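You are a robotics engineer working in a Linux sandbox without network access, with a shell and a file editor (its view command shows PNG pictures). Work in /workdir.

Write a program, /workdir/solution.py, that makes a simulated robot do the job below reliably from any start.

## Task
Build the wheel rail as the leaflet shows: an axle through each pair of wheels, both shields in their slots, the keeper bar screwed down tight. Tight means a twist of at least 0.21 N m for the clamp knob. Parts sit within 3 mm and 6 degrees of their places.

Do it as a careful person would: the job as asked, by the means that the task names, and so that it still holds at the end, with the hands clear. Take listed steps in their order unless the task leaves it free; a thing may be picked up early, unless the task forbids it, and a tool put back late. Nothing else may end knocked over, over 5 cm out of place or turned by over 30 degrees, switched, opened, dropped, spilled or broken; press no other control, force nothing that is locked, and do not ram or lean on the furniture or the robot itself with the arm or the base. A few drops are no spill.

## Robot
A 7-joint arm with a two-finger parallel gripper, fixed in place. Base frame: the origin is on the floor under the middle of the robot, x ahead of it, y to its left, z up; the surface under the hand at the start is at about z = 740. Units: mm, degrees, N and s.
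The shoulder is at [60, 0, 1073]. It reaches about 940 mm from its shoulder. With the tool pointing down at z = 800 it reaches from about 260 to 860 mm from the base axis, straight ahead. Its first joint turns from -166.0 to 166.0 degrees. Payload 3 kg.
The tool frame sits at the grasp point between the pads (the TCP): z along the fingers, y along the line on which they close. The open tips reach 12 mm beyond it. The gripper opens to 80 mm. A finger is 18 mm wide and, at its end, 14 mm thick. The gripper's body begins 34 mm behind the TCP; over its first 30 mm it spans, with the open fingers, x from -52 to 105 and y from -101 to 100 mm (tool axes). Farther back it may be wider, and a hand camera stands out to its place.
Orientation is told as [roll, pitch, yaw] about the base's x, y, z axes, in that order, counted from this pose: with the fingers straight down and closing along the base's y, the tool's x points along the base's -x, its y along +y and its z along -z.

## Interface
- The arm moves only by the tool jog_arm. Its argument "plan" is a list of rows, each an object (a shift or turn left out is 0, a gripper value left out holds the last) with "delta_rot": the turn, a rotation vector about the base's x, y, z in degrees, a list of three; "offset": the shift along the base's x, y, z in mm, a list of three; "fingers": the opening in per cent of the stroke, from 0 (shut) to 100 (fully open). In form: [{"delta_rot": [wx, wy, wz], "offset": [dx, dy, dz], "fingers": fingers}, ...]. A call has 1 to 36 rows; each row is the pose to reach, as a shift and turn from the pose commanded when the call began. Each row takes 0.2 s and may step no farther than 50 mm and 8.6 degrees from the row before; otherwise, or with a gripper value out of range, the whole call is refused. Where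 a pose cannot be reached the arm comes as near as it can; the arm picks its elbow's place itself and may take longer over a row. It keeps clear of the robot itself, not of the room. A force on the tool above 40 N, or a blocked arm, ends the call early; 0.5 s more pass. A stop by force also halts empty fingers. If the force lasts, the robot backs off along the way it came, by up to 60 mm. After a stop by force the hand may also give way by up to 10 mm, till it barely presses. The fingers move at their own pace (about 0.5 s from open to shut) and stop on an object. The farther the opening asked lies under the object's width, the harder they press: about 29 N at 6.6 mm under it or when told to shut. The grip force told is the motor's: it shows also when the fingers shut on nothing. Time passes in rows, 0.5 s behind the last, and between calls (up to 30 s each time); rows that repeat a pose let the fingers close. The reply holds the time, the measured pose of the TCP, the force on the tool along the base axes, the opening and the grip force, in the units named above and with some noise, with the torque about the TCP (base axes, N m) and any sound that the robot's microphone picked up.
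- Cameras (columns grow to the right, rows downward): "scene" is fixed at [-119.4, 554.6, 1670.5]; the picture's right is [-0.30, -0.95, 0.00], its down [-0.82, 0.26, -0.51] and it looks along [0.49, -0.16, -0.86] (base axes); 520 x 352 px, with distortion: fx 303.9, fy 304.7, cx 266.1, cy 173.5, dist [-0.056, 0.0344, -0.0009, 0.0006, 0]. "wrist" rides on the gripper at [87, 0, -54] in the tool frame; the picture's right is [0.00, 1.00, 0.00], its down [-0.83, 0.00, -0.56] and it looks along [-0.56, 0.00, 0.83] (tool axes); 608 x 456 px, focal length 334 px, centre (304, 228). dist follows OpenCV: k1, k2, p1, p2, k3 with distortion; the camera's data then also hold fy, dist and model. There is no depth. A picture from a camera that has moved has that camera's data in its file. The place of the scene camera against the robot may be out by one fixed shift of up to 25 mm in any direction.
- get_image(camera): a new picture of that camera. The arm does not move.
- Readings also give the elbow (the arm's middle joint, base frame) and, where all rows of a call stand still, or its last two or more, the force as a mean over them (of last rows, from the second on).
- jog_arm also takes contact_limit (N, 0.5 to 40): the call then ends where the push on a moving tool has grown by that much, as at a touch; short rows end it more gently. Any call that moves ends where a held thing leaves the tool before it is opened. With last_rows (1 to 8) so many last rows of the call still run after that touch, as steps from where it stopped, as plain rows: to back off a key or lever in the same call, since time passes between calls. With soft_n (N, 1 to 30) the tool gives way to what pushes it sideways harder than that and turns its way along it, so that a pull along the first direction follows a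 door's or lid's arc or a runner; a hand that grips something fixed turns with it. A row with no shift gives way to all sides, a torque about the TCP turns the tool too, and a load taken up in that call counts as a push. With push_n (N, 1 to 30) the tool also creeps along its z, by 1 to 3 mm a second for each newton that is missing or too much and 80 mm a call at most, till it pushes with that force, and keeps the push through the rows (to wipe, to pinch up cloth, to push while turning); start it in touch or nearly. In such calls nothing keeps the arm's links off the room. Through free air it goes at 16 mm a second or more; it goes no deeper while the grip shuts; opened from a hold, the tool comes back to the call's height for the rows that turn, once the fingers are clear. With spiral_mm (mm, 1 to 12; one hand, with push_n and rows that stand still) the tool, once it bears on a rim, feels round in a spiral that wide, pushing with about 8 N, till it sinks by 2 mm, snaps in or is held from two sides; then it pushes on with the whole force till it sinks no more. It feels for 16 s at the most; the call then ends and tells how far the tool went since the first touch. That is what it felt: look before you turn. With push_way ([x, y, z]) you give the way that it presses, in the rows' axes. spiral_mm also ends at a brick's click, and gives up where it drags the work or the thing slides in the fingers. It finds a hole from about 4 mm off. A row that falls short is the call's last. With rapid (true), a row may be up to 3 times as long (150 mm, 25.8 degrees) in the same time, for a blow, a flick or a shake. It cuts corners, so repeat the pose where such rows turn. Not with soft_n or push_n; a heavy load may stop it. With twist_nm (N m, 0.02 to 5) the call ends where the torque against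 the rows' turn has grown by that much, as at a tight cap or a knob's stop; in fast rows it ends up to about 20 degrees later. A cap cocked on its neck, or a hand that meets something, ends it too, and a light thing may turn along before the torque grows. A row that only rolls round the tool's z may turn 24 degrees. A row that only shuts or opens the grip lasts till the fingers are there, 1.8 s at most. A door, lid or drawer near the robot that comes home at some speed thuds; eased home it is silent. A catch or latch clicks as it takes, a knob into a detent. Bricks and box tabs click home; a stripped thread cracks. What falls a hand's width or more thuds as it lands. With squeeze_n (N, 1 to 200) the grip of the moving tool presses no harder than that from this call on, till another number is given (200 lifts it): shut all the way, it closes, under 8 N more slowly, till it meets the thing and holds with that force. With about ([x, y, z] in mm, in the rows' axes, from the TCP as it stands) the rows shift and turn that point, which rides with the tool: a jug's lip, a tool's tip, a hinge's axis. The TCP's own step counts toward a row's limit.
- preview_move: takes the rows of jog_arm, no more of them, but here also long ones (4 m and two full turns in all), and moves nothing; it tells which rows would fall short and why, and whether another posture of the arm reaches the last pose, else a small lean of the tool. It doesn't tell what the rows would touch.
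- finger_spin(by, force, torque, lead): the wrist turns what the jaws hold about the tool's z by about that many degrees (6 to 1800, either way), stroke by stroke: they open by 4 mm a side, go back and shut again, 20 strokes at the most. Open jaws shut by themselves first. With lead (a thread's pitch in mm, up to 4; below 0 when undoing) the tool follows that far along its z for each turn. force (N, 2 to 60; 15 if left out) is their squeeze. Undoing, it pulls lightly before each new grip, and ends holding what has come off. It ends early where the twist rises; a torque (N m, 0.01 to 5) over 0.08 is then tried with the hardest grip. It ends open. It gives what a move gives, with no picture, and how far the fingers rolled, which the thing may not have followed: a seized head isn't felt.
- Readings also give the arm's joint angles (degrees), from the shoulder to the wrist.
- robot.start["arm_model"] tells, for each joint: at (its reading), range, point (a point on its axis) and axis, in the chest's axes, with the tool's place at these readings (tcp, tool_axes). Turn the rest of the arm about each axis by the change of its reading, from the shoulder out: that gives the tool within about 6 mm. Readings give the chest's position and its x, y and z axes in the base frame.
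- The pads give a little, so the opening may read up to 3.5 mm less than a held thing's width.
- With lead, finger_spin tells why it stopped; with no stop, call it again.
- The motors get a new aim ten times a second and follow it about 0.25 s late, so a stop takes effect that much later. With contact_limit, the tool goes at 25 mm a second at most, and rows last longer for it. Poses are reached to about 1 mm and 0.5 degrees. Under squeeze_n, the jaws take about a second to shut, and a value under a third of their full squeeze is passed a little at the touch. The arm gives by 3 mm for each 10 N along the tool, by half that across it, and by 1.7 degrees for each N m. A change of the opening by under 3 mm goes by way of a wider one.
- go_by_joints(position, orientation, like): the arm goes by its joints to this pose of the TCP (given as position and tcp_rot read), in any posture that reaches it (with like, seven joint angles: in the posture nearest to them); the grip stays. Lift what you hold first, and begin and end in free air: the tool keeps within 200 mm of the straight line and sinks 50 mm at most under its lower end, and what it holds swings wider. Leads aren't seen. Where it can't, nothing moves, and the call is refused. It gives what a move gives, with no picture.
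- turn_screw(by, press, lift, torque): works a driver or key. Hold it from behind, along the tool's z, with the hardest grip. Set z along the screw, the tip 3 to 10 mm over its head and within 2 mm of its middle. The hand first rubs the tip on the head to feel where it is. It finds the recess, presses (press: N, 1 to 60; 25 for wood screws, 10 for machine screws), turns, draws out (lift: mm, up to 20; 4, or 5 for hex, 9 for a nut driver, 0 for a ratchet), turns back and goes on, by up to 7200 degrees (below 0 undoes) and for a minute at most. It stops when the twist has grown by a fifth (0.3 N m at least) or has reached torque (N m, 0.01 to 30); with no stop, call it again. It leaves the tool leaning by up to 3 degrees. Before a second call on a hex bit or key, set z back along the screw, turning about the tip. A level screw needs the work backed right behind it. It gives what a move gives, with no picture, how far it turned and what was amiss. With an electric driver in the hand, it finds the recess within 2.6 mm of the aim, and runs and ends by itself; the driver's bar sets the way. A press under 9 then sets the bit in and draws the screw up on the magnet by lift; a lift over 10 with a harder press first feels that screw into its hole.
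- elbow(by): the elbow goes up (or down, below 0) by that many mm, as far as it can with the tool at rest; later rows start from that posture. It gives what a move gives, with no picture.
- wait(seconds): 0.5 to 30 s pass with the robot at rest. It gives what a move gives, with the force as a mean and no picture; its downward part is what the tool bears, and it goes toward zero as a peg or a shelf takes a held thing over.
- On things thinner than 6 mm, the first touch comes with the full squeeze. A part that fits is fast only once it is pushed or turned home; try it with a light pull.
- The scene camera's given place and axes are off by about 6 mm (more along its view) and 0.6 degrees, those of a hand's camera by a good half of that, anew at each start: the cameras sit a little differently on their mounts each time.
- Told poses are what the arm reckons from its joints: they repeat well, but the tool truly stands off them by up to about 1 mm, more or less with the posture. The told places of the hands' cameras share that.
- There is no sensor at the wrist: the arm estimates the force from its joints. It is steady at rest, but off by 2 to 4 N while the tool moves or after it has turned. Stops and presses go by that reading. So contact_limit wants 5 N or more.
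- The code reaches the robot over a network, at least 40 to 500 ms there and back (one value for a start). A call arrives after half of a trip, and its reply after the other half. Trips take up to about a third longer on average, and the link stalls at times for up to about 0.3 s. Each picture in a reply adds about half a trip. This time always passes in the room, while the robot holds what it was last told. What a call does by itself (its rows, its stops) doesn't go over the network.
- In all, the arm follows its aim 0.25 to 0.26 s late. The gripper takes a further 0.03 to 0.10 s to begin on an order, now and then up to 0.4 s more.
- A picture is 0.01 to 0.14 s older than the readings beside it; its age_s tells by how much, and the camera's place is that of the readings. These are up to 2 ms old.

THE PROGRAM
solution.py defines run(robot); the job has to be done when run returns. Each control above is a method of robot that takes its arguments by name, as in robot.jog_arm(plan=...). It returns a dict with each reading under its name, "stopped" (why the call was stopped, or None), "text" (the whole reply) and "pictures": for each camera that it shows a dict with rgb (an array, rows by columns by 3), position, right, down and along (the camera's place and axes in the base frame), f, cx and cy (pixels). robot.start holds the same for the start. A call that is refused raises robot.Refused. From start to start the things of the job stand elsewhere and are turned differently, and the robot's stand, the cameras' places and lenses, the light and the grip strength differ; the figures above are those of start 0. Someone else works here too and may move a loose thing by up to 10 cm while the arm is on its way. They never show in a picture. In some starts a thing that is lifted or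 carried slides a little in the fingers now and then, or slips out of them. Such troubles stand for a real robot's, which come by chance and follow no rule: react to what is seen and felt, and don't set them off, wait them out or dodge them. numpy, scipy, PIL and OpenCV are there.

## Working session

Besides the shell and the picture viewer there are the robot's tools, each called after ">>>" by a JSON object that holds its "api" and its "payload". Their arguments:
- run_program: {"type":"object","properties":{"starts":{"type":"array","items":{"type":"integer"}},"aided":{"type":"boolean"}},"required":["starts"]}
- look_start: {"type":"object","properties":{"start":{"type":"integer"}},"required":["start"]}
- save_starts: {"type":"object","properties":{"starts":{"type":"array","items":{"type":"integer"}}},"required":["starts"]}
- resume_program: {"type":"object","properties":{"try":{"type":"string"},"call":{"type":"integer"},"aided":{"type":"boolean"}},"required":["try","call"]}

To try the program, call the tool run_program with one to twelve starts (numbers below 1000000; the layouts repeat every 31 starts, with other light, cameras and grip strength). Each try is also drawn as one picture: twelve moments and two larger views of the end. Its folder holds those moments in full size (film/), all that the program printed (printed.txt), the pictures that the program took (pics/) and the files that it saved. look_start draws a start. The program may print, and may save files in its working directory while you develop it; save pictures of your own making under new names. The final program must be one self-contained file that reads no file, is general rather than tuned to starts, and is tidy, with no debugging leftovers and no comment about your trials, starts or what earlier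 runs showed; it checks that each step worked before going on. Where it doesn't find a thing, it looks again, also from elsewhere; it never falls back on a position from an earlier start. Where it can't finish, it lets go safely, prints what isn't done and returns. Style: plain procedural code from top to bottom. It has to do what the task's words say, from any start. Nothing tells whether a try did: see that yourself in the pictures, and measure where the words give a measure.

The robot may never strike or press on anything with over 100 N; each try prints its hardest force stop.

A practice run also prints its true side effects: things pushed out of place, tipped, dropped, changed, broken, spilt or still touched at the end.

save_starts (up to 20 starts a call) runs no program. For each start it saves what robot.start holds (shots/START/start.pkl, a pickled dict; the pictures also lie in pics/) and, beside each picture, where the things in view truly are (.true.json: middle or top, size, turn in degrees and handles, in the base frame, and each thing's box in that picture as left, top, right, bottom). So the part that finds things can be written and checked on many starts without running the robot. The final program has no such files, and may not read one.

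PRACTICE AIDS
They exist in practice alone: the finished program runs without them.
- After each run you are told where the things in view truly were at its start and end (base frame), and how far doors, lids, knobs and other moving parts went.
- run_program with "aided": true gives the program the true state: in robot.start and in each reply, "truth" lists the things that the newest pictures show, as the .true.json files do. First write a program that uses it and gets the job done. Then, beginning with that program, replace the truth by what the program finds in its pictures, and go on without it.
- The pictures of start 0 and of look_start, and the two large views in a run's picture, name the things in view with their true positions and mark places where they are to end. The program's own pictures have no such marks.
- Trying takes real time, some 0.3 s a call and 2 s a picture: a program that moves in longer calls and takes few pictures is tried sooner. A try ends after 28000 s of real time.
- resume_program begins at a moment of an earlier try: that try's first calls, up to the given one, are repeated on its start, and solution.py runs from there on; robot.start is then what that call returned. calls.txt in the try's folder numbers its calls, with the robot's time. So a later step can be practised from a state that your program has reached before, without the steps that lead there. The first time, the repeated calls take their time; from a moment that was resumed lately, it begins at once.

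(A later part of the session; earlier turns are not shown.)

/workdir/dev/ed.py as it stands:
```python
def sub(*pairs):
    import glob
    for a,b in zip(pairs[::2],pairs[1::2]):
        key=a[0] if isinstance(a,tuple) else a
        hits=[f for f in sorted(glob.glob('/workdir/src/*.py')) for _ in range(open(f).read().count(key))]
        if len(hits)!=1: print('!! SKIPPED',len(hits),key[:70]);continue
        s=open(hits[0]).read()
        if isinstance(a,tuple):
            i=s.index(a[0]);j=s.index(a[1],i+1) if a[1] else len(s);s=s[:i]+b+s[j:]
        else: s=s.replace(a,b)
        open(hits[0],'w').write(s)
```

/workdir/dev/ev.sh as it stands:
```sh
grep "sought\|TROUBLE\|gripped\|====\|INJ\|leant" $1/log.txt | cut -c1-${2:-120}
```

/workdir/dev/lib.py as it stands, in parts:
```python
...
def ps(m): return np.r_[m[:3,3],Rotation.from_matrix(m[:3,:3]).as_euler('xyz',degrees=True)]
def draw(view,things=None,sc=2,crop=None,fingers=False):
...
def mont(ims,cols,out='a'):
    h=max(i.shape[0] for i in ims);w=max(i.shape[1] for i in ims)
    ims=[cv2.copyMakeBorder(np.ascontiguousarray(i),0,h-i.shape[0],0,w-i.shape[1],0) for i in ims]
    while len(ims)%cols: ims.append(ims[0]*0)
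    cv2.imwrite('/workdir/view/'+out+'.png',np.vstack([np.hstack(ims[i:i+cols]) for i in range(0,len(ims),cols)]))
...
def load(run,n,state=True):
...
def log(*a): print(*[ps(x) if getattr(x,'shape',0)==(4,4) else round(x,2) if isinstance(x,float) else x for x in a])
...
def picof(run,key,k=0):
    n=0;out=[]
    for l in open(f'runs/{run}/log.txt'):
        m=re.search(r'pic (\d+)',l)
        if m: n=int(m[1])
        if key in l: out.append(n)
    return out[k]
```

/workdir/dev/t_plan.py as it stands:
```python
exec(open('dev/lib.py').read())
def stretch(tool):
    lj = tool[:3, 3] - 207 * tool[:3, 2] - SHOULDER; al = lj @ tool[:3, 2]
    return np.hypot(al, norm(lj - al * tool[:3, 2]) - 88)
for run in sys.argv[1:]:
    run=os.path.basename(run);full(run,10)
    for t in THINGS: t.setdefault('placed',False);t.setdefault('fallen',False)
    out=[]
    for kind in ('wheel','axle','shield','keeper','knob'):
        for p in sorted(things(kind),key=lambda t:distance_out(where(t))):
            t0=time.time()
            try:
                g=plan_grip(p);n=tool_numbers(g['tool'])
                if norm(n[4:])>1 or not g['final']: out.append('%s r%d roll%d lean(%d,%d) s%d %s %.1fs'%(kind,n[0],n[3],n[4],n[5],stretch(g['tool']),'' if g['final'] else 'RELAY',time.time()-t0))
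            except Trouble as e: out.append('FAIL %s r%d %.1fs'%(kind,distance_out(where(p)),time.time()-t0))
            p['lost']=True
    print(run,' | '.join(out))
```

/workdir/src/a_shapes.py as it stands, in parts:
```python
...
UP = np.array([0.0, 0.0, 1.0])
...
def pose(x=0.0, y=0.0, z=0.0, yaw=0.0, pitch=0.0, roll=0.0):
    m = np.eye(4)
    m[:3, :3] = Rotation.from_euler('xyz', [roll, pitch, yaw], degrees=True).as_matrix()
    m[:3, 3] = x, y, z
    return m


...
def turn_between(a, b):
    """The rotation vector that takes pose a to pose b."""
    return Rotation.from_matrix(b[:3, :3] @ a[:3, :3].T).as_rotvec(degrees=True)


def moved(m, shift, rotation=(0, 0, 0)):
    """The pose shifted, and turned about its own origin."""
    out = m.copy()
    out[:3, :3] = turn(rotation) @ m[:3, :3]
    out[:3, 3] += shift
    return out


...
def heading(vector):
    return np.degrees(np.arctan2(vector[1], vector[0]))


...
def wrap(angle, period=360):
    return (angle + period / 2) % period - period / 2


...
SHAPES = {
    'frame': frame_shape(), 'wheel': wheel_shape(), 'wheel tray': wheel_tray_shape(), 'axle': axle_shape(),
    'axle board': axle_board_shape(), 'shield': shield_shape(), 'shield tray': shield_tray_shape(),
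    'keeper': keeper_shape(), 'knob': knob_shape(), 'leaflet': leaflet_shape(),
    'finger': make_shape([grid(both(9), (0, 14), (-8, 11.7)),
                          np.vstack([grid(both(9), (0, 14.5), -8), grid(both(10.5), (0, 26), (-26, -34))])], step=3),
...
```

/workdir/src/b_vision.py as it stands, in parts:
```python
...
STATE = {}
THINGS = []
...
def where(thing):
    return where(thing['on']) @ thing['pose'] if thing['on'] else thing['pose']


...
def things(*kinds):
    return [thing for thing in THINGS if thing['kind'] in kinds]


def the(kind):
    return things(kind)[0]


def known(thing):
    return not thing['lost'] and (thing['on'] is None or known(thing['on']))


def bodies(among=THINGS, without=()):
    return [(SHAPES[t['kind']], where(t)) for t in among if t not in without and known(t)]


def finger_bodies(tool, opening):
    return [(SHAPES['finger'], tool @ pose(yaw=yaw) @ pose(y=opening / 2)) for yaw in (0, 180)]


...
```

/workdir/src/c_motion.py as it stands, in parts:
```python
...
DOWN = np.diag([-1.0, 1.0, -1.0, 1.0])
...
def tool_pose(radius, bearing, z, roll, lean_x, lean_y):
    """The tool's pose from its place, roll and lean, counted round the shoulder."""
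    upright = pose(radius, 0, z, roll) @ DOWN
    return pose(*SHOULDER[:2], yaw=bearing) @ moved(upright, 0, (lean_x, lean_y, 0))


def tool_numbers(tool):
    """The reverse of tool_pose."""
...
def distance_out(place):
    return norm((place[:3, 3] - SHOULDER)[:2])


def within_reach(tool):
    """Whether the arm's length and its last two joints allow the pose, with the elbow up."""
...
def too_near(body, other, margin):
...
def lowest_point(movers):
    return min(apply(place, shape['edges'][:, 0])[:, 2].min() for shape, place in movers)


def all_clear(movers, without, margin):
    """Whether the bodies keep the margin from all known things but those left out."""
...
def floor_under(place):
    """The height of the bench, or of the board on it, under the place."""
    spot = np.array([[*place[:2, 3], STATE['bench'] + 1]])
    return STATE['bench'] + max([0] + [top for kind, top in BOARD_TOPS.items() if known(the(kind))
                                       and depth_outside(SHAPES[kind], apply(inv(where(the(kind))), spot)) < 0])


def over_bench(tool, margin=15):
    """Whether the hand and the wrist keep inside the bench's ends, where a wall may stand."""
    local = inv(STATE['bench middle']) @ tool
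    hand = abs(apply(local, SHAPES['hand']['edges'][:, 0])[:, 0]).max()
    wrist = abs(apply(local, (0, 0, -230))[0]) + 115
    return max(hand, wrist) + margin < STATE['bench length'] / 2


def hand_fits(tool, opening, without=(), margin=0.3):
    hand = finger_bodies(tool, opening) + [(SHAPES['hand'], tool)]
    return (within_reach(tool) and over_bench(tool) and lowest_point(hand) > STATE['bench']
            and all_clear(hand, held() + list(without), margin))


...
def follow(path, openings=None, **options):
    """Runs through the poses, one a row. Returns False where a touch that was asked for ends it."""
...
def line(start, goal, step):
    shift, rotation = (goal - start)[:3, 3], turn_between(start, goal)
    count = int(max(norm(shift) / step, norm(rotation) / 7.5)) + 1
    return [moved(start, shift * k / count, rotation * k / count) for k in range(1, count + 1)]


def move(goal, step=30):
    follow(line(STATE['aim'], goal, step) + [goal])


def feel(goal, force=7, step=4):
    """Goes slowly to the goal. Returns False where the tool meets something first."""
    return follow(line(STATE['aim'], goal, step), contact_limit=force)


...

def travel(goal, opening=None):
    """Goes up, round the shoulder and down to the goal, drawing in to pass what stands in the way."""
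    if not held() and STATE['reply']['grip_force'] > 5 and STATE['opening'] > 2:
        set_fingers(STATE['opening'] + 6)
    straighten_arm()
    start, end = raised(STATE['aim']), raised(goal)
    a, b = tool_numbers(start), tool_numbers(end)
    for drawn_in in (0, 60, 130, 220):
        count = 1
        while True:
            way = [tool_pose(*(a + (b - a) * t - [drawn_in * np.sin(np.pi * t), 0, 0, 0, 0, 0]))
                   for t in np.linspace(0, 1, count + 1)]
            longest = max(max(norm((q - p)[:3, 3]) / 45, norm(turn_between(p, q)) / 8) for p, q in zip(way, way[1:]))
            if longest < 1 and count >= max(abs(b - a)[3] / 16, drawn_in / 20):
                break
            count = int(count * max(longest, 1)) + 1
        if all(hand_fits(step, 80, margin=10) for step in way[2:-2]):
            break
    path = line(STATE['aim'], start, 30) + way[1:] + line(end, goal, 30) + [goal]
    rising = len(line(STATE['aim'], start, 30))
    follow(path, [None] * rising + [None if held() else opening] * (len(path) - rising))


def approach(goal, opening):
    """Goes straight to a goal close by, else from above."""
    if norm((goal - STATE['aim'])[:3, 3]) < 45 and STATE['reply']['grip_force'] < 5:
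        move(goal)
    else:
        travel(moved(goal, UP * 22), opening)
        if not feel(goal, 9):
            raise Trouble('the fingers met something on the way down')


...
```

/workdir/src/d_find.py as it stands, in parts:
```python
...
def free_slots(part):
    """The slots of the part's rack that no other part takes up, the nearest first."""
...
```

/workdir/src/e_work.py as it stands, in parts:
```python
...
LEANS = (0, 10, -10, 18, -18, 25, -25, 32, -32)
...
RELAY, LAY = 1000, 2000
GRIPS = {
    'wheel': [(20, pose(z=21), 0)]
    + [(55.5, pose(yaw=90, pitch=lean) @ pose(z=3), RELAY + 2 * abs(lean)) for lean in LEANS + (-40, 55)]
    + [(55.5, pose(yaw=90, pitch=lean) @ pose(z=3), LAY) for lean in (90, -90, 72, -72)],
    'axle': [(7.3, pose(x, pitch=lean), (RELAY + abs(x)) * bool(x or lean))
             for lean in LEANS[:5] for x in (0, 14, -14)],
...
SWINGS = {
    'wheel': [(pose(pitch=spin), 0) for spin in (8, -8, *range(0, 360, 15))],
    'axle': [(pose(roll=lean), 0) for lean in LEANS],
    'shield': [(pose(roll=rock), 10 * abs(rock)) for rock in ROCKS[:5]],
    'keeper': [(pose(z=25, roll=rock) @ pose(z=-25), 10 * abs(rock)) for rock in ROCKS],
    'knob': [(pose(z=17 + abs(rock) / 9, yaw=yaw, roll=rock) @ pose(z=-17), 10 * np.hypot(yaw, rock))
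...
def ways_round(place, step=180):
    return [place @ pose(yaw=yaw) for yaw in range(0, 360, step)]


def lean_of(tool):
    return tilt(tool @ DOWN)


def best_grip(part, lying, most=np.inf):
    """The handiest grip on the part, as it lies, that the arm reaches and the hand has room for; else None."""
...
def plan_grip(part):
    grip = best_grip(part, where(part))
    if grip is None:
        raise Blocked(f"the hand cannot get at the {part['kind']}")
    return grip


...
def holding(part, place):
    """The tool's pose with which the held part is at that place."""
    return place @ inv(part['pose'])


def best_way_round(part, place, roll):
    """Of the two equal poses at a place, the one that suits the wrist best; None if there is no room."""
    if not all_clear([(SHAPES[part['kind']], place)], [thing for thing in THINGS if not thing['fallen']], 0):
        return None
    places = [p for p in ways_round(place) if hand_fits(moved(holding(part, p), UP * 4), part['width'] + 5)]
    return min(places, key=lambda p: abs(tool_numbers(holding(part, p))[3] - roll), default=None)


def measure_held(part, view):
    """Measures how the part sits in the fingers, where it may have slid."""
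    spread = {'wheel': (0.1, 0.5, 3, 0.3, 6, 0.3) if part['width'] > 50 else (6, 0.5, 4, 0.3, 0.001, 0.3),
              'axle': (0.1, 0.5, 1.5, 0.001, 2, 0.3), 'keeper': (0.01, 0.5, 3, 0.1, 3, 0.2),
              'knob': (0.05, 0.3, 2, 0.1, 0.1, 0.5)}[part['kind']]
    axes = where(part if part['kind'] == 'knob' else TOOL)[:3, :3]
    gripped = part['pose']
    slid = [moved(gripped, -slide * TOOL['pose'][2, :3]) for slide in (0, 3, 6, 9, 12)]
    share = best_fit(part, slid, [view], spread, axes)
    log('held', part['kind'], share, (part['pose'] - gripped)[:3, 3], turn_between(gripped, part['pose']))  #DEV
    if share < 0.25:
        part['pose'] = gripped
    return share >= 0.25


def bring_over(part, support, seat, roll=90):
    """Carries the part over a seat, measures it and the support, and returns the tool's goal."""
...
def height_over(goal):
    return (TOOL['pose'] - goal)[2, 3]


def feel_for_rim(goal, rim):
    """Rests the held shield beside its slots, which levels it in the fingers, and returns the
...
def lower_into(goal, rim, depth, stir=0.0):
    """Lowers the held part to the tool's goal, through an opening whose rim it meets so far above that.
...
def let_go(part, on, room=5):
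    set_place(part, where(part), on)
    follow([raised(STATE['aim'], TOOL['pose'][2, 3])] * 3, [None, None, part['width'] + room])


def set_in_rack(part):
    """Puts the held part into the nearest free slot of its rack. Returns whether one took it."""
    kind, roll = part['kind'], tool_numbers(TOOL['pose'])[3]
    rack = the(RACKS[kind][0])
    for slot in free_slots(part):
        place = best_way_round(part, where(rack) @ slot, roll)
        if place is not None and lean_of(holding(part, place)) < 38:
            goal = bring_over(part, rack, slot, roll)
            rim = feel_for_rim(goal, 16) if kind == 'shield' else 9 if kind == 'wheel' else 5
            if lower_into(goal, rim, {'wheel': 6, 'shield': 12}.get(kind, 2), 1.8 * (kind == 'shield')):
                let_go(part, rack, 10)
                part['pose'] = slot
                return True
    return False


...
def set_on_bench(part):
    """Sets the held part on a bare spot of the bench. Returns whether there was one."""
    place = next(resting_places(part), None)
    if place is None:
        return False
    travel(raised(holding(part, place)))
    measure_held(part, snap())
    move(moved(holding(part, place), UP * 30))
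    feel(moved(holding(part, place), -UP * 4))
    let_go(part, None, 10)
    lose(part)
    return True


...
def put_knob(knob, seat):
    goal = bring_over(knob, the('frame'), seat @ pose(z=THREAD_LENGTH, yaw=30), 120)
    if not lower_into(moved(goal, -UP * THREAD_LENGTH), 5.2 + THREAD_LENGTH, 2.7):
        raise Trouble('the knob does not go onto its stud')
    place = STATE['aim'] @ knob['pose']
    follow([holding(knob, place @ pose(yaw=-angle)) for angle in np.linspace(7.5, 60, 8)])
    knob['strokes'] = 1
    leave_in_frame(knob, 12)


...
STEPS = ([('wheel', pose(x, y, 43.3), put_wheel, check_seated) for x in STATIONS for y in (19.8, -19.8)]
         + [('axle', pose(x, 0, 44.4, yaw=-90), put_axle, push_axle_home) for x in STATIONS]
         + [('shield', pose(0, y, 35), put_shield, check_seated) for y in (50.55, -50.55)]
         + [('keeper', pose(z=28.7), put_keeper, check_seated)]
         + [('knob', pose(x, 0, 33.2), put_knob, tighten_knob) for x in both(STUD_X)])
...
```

View /workdir/view/a.png

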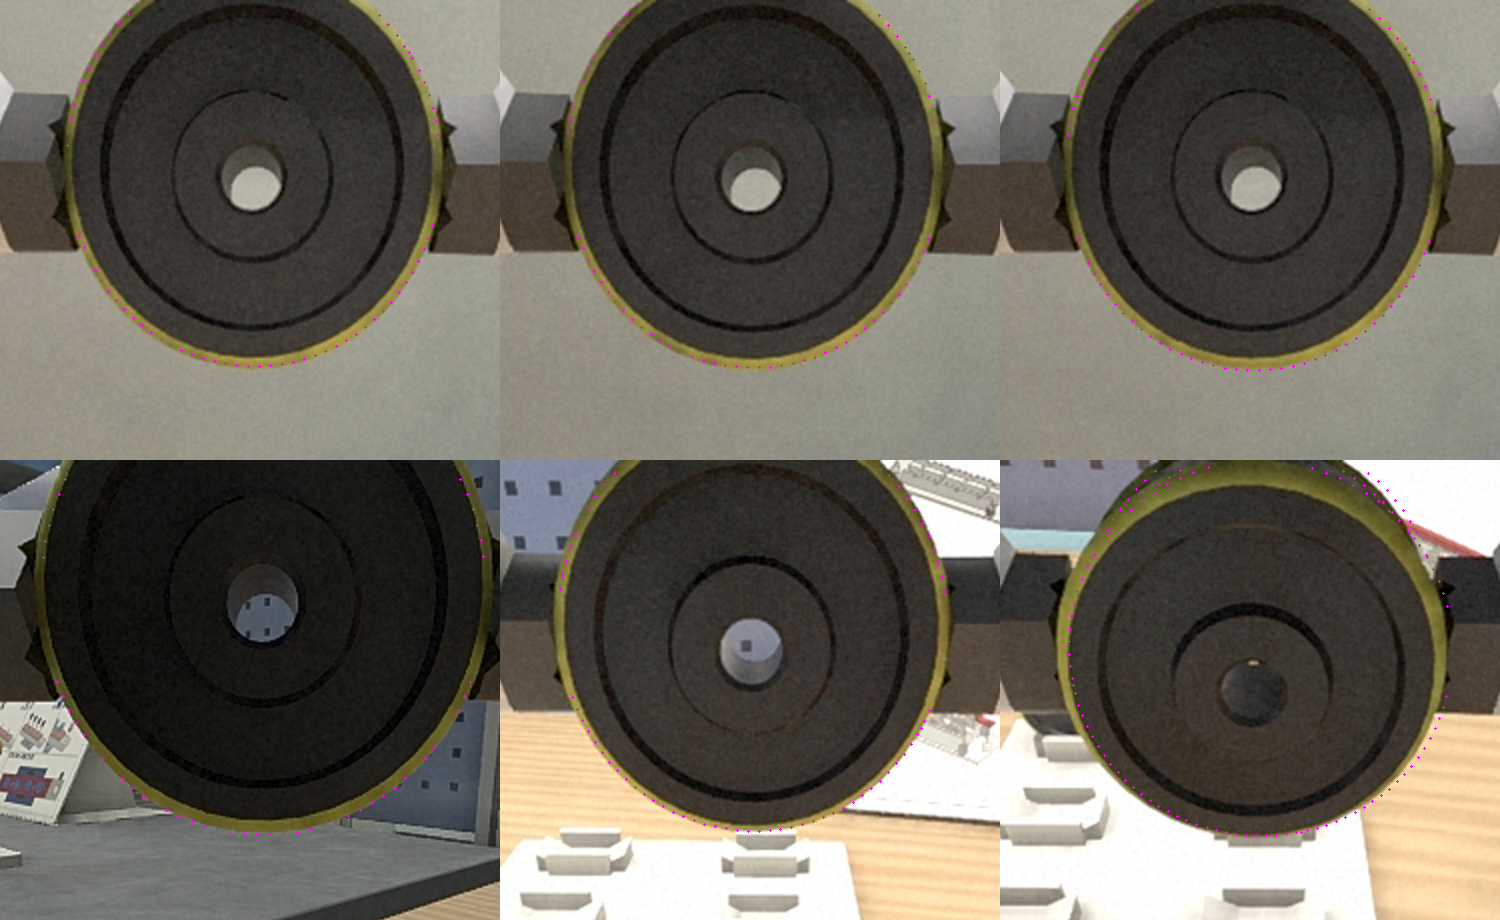

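```bash
cd /workdir && sh dev/ev.sh runs/027_start58 | tail -12; cat > /tmp/t.py <<'E'
exec(open('dev/lib.py').read())
run='027_start58'; n=picof(run,'cannot get at')+1
v=load(run,n)
p=[t for t in THINGS if t['fallen']][0]
F=where(the('frame'));print(ps(F),ps(inv(F)@where(p)),ps(inv(F)@where(the('leaflet'))),distance_out(where(p)))
lying=where(p);kind='wheel';floor=floor_under(lying)
from collections import Counter
for (width,on_part,dislike) in GRIPS[kind]:
  out=[]
  for (swing,effort),way in product(SWINGS[kind][2:],ways_round(lying)):
    tool=way@swing@on_part@DOWN
    if lean_of(tool)<53:
        lift=max(0,floor+.8-lowest_point(finger_bodies(tool,width+7)));low=moved(tool,UP*lift)
        why='' if within_reach(low) else 'R'
        for t in THINGS:
            if t is not p and known(t):
                b=bodies([t])[0]
                if any(too_near(f,b,.3) for f in finger_bodies(low,width+7)): why+=t['kind'][0]
                if too_near((SHAPES['hand'],low),b,.3): why+=t['kind'][0].upper()
        out.append((int(heading((inv(F)@tool)[:3,0])),''.join(sorted(set(why)))))
  if out: print(ps(on_part),' '.join('%d:%s'%o for o in sorted(out)))
mont([draw(load(run,m,False),[t for t in THINGS if known(t)],sc=1.2) for m in (n-3,n-1)],2)
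E
python /tmp/t.py
```

```text
146 gripped wheel 19.70 [0.12 0.84 -0.27] [767.5 85.5 799.8 57.5 -0.00 0.00] True
160 ==== DONE 6 wheel
168 gripped wheel 19.70 [0.05 0.60 -0.18] [779.9 77.5 799.8 65.5 -0.00 0.00] True
175 TROUBLE the wheel has slipped out of the fingers [511.6 410.1 882.5 180.0 0.00 -46.3] 0.00
195 sought wheel True [507.2 536.6 748.1 -88.2 0.00 -154.7]
195 TROUBLE the hand cannot get at the wheel [465.6 593.6 920.1 -159.2 -14.3 -134.9] 79.40
209 gripped wheel 19.70 [-0.56 0.36 0.08] [817.9 82.8 799.1 59.8 13.0 -7.54] True
223 ==== DONE 7 wheel
232 sought wheel True [507.5 536.2 748.0 -88.3 0.00 150.0]
232 TROUBLE the hand cannot get at the wheel [465.9 593.1 920.3 -159.2 -14.4 -135.1] 79.90
244 sought wheel True [507.7 536.3 747.9 -88.7 0.00 -165.0]
244 TROUBLE the hand cannot get at the wheel [466.3 593.1 920.7 -159.5 -14.2 -135.2] 79.90
[430.69 465.67 739.46   0.01  -0.05 -46.4 ] [   1.44  104.31    8.59  -88.21   -0.03 -108.32] [ 19.56 137.59  -0.05  -0.01   0.05   4.3 ] 698.5039730054752
[ -0.    -1.93   2.3   -0.   -40.    90.  ] -169:FLWfl -154:FLfl -140:LRl -125:LRl -110:LRl -95:LR -80:LR -64:LRl -49:LRl -33:FLRfl -18:FLRWfl -2:FLWfl 12:FLWfl 28:FLWfl 43:FLWl 58:FW 73:FW 88:FRW 103:FRW 118:FRW 132:FRW 147:FLRWfl 161:FLRWfl 176:FLWfl
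[ 0.    2.46  1.72  0.   55.   90.  ] -167:FLWfl -152:FLWfl -137:FLWl -122:FWl -107:FW -92:FW -77:FW -62:FW -47:FW -33:FLWfl -18:FLWfl -3:FLWfl 11:FLWfl 25:FLWfl 40:Ll 55:LRl 70:LR 85:LR 100:LR 115:LR 131:LRl 146:FLRfl 161:FLRWfl 177:FLWfl
[  0.   3.   0. -90.  90.   0.] -168:LWfl -153:LWfl -138:LWl -123:LWl -108:W -93:W -78:W -63:W -48:FLWl -33:FLWfl -18:FLWfl -3:FLWfl 11:LWfl 26:LWfl 41:LWl 56:Ll 71:L 86:L 101:L 116:LR 131:FLRWl 146:FLRWfl 161:FLRWfl 176:FLWfl
[ -0.  -3.   0.  90. -90.   0.] -168:LWfl -153:LWfl -138:LWl -123:LWl -108:W -93:W -78:W -63:W -48:FLWl -33:FLWfl -18:FLWfl -3:FLWfl 11:LWfl 26:LWfl 41:LWl 56:Ll 71:L 86:L 101:L 116:LR 131:FLRWl 146:FLRWfl 161:FLRWfl 176:FLWfl
[ 0.    2.85  0.93  0.   72.   90.  ] -167:FLWfl -152:FLWfl -137:FLWl -122:FWl -107:FW -92:FW -77:FW -62:FW -48:FWl -33:FLWfl -18:FLWfl -3:FLWfl 11:FLWfl 26:FLWfl 41:Ll 56:Ll 71:L 86:L 101:L 116:LR 131:LRl 146:FLRWfl 161:FLRWfl 176:FLWfl
[ -0.    -2.85   0.93  -0.   -72.    90.  ] -168:FLWfl -153:FLWfl -138:Ll -123:Ll -108:L -93:L -78:L -63:L -48:Ll -33:FLWfl -18:FLWfl -3:FLWfl 12:FLWfl 27:FLWfl 42:FLWl 57:FWl 72:FW 87:F 102:FW 117:FRW 131:FRWl 146:FLRWfl 161:FLRWfl 176:FLWfl<sys>:0: UserWarning: Gimbal lock detected. Setting third angle to zero since it is not possible to uniquely determine all angles.
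```

View /workdir/view/a.png

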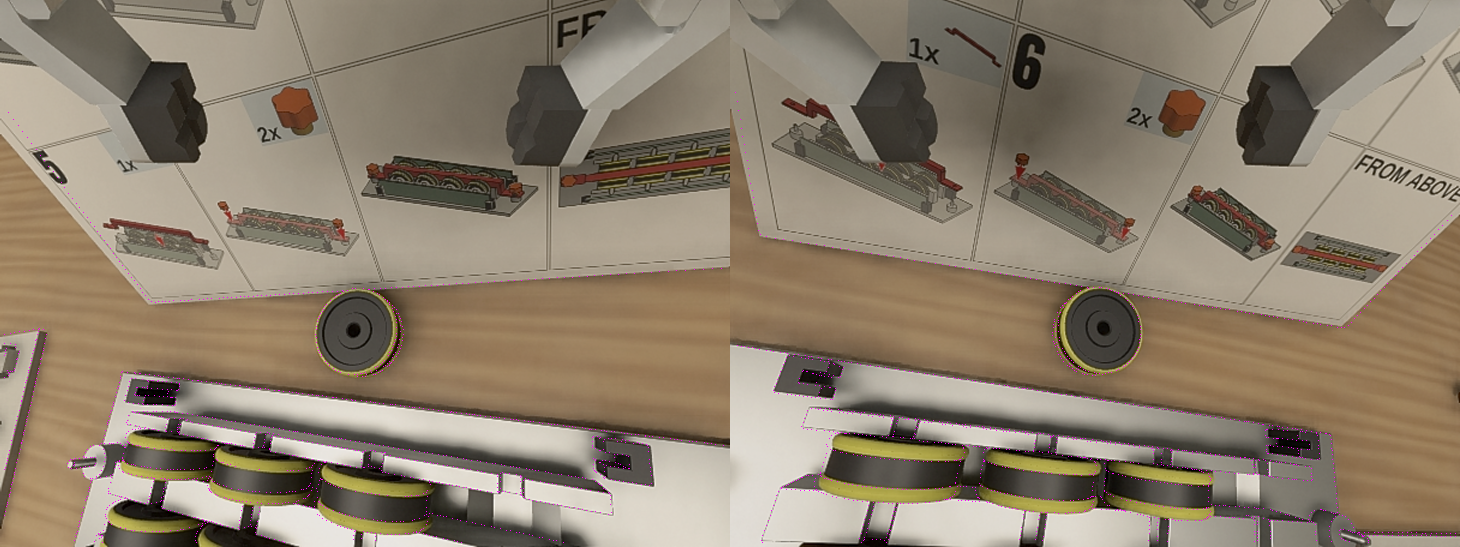

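```bash
cd /workdir && cp -r src /tmp/src027 && cat > /tmp/e.py <<'E'
exec(open('dev/ed.py').read())
sub(("    + [(55.5, pose(yaw=90, pitch=lean) @ pose(z=3), RELAY","    'axle': [(7.3"),
"""    + [(55.5, pose(yaw=90, pitch=lean) @ pose(z=3), RELAY + 2 * abs(lean + 3)) for lean in LEANS + (-40, 55)]
    + [(55.5, pose(yaw=90, pitch=lean) @ pose(z=z), LAY + z) for lean in range(63, 120, 9) for z in (3, 11)],
""",
"""    if norm((goal - STATE['aim'])[:3, 3]) < 45 and STATE['reply']['grip_force'] < 5:
""","""    if len(line(STATE['aim'], goal, 5)) < 10 and STATE['reply']['grip_force'] < 5:
""",
"""    a, b = tool_numbers(start), tool_numbers(end)
    for drawn_in in (0, 60, 130, 220):
        count = 1
        while True:
            way = [tool_pose(*(a + (b - a) * t - [drawn_in * np.sin(np.pi * t), 0, 0, 0, 0, 0]))
                   for t in np.linspace(0, 1, count + 1)]
            longest = max(max(norm((q - p)[:3, 3]) / 45, norm(turn_between(p, q)) / 8) for p, q in zip(way, way[1:]))
            if longest < 1 and count >= max(abs(b - a)[3] / 16, drawn_in / 20):
                break
            count = int(count * max(longest, 1)) + 1
        if all(hand_fits(step, 80, margin=10) for step in way[2:-2]):
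            break
""","""    ways = []
    for drawn_in in (0, 60, 130, 220):
        way = arc(start, end, drawn_in)
        ways.append((sum(not hand_fits(step, 80, margin=10) for step in way[2:-2]) / len(way), way))
        if not ways[-1][0]:
            break
    way = min(ways, key=lambda choice: choice[0])[1]
    log('    . ways', np.array([w[0] for w in ways])) if ways[0][0] else 0  #DEV
""",
'''def travel(goal, opening=None):''','''def arc(start, end, drawn_in):
    """Poses a row apart on a way round the shoulder, drawn in by so much at its middle."""
    a, b = tool_numbers(start), tool_numbers(end)
    wound = -STATE['reply']['joint angles'][6]
    a[3] = wound + wrap(a[3] - wound)
    count = int(max(abs(b - a)[3] / 16, drawn_in / 20)) + 1
    while True:
        way = [tool_pose(*(a + (b - a) * t - [drawn_in * np.sin(np.pi * t), 0, 0, 0, 0, 0]))
               for t in np.linspace(0, 1, count + 1)]
        longest = max(max(norm((q - p)[:3, 3]) / 45, norm(turn_between(p, q)) / 8) for p, q in zip(way, way[1:]))
        if longest < 1:
            return way
        count = int(count * longest) + 1


def travel(goal, opening=None):''',
"(0.1, 0.5, 3, 0.3, 6, 0.3) if","(4, 0.5, 3, 0.3, 3, 0.3) if",
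"""    for slot in free_slots(part):
        place = best_way_round(part, where(rack) @ slot, roll)
        if place is not None and lean_of(holding(part, place)) < 38:
            goal = bring_over(part, rack, slot, roll)
            rim = feel_for_rim(goal, 16) if kind == 'shield' else 9 if kind == 'wheel' else 5
            if lower_into(goal, rim, {'wheel': 6, 'shield': 12}.get(kind, 2), 1.8 * (kind == 'shield')):
                let_go(part, rack, 10)
                part['pose'] = slot
                return True
""","""    places = [(slot, best_way_round(part, where(rack) @ slot, roll)) for slot in free_slots(part)]
    for slot in [slot for slot, place in places if place is not None and lean_of(holding(part, place)) < 38][:2]:
        goal = bring_over(part, rack, slot, roll)
        rim = feel_for_rim(goal, 16) if kind == 'shield' else 9 if kind == 'wheel' else 5
        if lower_into(goal, rim, {'wheel': 6, 'shield': 12}.get(kind, 2), 1.8 * (kind == 'shield')):
            let_go(part, rack, 10)
            part['pose'] = slot
            return True
""",
"""    move(moved(holding(part, place), UP * 30))
    feel(moved(holding(part, place), -UP * 4))
""","""    goal = holding(part, place)
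    move(moved(goal, UP * 30))
    for force in (8, 12):
        if height_over(goal) > 1.5:
            feel(moved(goal, -UP * 4), force, 3)
            log('bench', force, height_over(goal))  #DEV
""",
"""    follow([holding(knob, place @ pose(yaw=-angle)) for angle in np.linspace(7.5, 60, 8)])
    knob['strokes'] = 1
""","""    stroke = [holding(knob, place @ pose(yaw=-angle)) for angle in np.linspace(7.5, 60, 8)]
    knob['strokes'] = 0
    if all(hand_fits(moved(tool, UP * 4), knob['width']) for tool in stroke):
        follow(stroke)
        knob['strokes'] = 1
    log('first stroke', knob['strokes'])  #DEV
""")
E
python /tmp/e.py; cat > /tmp/t.py <<'E'
exec(open('dev/lib.py').read())
for lean in (30,-30): print(lean,(pose(yaw=90,pitch=lean)@DOWN)[:3,:3].round(2).tolist())
load('027_start51',10)
for p in things('wheel'):
    g=plan_grip(p);print(tool_numbers(g['tool']),g['width'],g['tool'][2,0].round(2))
E
python /tmp/t.py; grep -B1 -A3 "lowered" runs/027_start52/log.txt | grep -A4 "lowered" | tail -12 | cut -c1-160
```

```text
30 [[-0.0, -1.0, -0.0], [-0.87, 0.0, -0.5], [0.5, 0.0, -0.87]]
-30 [[-0.0, -1.0, 0.0], [-0.87, 0.0, 0.5], [-0.5, 0.0, -0.87]]
[709.89  82.41 800.41  59.45   0.    -0.  ] 20 -0.0
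[763.93  80.05 800.41  61.81   0.    -0.  ] 20 -0.0
[816.72  77.65 799.7   64.2   13.51  -6.53] 20 -0.26
480     . 8  [328.3 657.0 799.3] [0.30 0.44 -0.20] [0.13 -0.13 -0.40] [-2.8, 2.1, -1.1] 0.03 24.80 29.10 [62, 48, 6, 86, -7, 44, -26] 
482     . 3  [328.9 655.7 799.5] [0.81 -0.99 0.06] [0.09 -0.09 0.22] [-0.7, -1.6, -0.6] 0.00 36.90 0.00 [61, 48, 7, 86, -7, 44, -27] 
483     . 2  [328.7 655.7 800.7] [0.10 -0.33 -0.18] [-0.19 -0.03 0.22] [-0.6, -1.5, -0.7] -0.09 36.90 0.10 [62, 48, 7, 86, -7, 45, -27] 
--
--
648 lowered 0.00 11.80
655     . 31 {'contact_limit': 14} [552.5 379.4 801.7] [-0.26 0.48 -0.00] [-0.07 -0.18 -0.26] [-1.0, -0.7, 0.9] -0.01 24.80 29.50 [22, 36, 14, 110, -16, 34, -11
656     . 5 {'contact_limit': 7} [552.1 379.4 800.0] [-0.66 0.48 6.80] [-0.07 -0.18 -0.26] [-0.2, 0.8, 0.3] 0.02 24.80 29.20 [22, 37, 14, 110, -16, 34, -110] ["
656 lowered 1.20 5.80
659     . 8  [552.4 379.6 799.8] [0.38 0.28 -0.20] [-0.02 0.17 0.30] [-1.0, 0.6, -1.3] 0.11 24.80 28.50 [33, 36, 4, 110, -4, 33, -58] 
660     . 3  [552.4 379.6 799.8] [0.27 0.20 -0.14] [-0.02 0.12 -0.19] [-0.6, -0.1, -1.1] 0.04 36.90 0.20 [33, 36, 4, 110, -4, 33, -57] 
662     . 2  [553.1 378.7 800.8] [0.45 -0.25 -0.12] [-0.09 -0.02 0.14] [0.0, 0.3, -0.9] -0.07 36.90 0.10 [33, 35, 4, 110, -4, 33, -58] Traceback (most recent call last):
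  File "/tmp/t.py", line 5, in <module>
    g=plan_grip(p);print(tool_numbers(g['tool']),g['width'],g['tool'][2,0].round(2))
  File "/workdir/src/e_work.py", line 68, in plan_grip
    raise Blocked(f"the hand cannot get at the {part['kind']}")
Blocked: the hand cannot get at the wheel
```

```bash
cd /workdir && cat > /tmp/e.py <<'E'
exec(open('dev/ed.py').read())
sub("abs(lean + 3)","abs(lean - 3)",
"""    if len(line(STATE['aim'], goal, 5)) < 10 and STATE['reply']['grip_force'] < 5:
""","""    close_by = norm((goal - STATE['aim'])[:3, 3]) < 45 and norm(turn_between(STATE['aim'], goal)) < 45
    if close_by and STATE['reply']['grip_force'] < 5:
""")
E
python /tmp/e.py; python dev/t_plan.py runs/027_* runs/026_* 2>&1 | cut -c1-260; nproc
```

```text
027_start31 knob r797 roll69 lean(9,-3) s706  0.0s
027_start32 
027_start34 wheel r797 roll21 lean(2,-7) s688  0.0s | wheel r822 roll25 lean(3,-7) s713  0.0s | shield r299 roll76 lean(0,1) s230  0.0s
027_start36 knob r845 roll-5 lean(-1,-17) s712  0.0s
027_start37 knob r819 roll45 lean(12,-12) s701  0.0s
027_start40 FAIL knob r60 0.1s
027_start49 
027_start51 wheel r816 roll64 lean(13,-6) s711  0.0s | wheel r841 roll158 lean(24,-19) s707 RELAY 0.0s | wheel r873 roll152 lean(2,-28) s713 RELAY 0.0s | FAIL knob r60 0.1s
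027_start52 wheel r817 roll34 lean(4,-6) s710  0.0s
027_start58 wheel r818 roll60 lean(12,-7) s710  0.0s | keeper r291 roll71 lean(1,3) s233  0.0s
026_start33 
026_start35 wheel r804 roll64 lean(7,-3) s708  0.0s | wheel r839 roll59 lean(38,-22) s706  0.0s
026_start40 FAIL knob r60 0.1s
026_start42 
026_start43 knob r852 roll-21 lean(-9,-23) s708  0.0s
026_start44 axle r817 roll39 lean(-13,-11) s702  0.0s | axle r845 roll43 lean(4,-19) s706 RELAY 0.0s
026_start45 knob r794 roll41 lean(6,-7) s690  0.0s
026_start48 
026_start49 
026_start53 
026_start55 wheel r818 roll23 lean(3,-7) s709  0.0s | wheel r838 roll27 lean(13,-26) s681  0.0s
026_start83 wheel r817 roll34 lean(4,-6) s711  0.0s
2
```

```bash
cd /workdir && cat > dev/t_fall.py <<'E'
exec(open('dev/lib.py').read())
import warnings;warnings.simplefilter('ignore')
from collections import Counter
rng=np.random.default_rng(0)
kind=sys.argv[1];step={'wheel':7,'axle':11,'knob':16,'keeper':14,'shield':13}[kind]
lies={'wheel':[pose(roll=90),pose()],'axle':[pose()],'knob':[pose(),pose(roll=180),pose(roll=90),pose(roll=65)],'keeper':[pose(),pose(roll=83)],'shield':[pose(roll=90)]}[kind]
C=Counter()
for run in sorted(glob.glob('runs/02[67]_*')):
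    run=os.path.basename(run)
    try: n=picof(run,f'DONE {step} ')
    except IndexError: continue
    load(run,n);F=where(the('frame'))
    p=[t for t in things(kind) if not t['placed']][0]
    if not known(p): continue
    a=where(p)[:2,3];b=(F@STEPS[step][1])[:2,3]
    for li,lie in enumerate(lies):
      k=0
      while k<int(sys.argv[2]):
        xy=a+(b-a)*rng.uniform(0,1.05)+rng.normal(0,55,2);spot=pose(*xy)
        if not over_bench(spot@DOWN,-90): continue
        place=pose(*xy,floor_under(spot)-lowest_point([(SHAPES[kind],lie)])+.2,rng.uniform(0,360))@lie
        if not all_clear([(SHAPES[kind],place)],[p],0): continue
        k+=1;p.update(on=None,pose=place,fallen=True);t0=time.time()
        g=best_grip(p,place);C[li,'none' if g is None else 'final' if g['final'] else 'relay']+=1
        if g is None and len(sys.argv)>3: print(run,li,'r%d'%distance_out(place),ps(inv(F)@place).round(),'%.1fs'%(time.time()-t0),[t['kind'] for t in THINGS if t is not p and known(t) and too_near((SHAPES[kind],moved(place,UP*10)),bodies([t])[0],9)])
print(sorted(C.items()))
E
time python dev/t_fall.py wheel 6 v
```

```text
026_start35 0 r901 [-410.  170.   10.   90.    0.   36.] 0.0s ['wheel tray']
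026_start35 1 r892 [-471.  135.   28.   -0.    0.   29.] 0.0s ['wheel tray']
026_start40 0 r520 [ -29. -112.   15.   90.   -0. -100.] 0.9s ['keeper']
027_start31 0 r888 [-433.  145.   10.   90.    0.   85.] 0.0s []
027_start40 0 r518 [ -33. -114.   15.   90.    0.   88.] 0.9s ['keeper']
027_start40 1 r539 [ 25. -92.  28.   0.   0.  32.] 0.2s ['shield tray', 'keeper']
027_start52 0 r897 [-414.   65.   10.   90.   -0.  116.] 0.0s []
[((0, 'none'), 5), ((0, 'relay'), 127), ((1, 'final'), 112), ((1, 'none'), 2), ((1, 'relay'), 18)]
real	0m20.139s
user	0m33.389s
sys	0m0.121s
```

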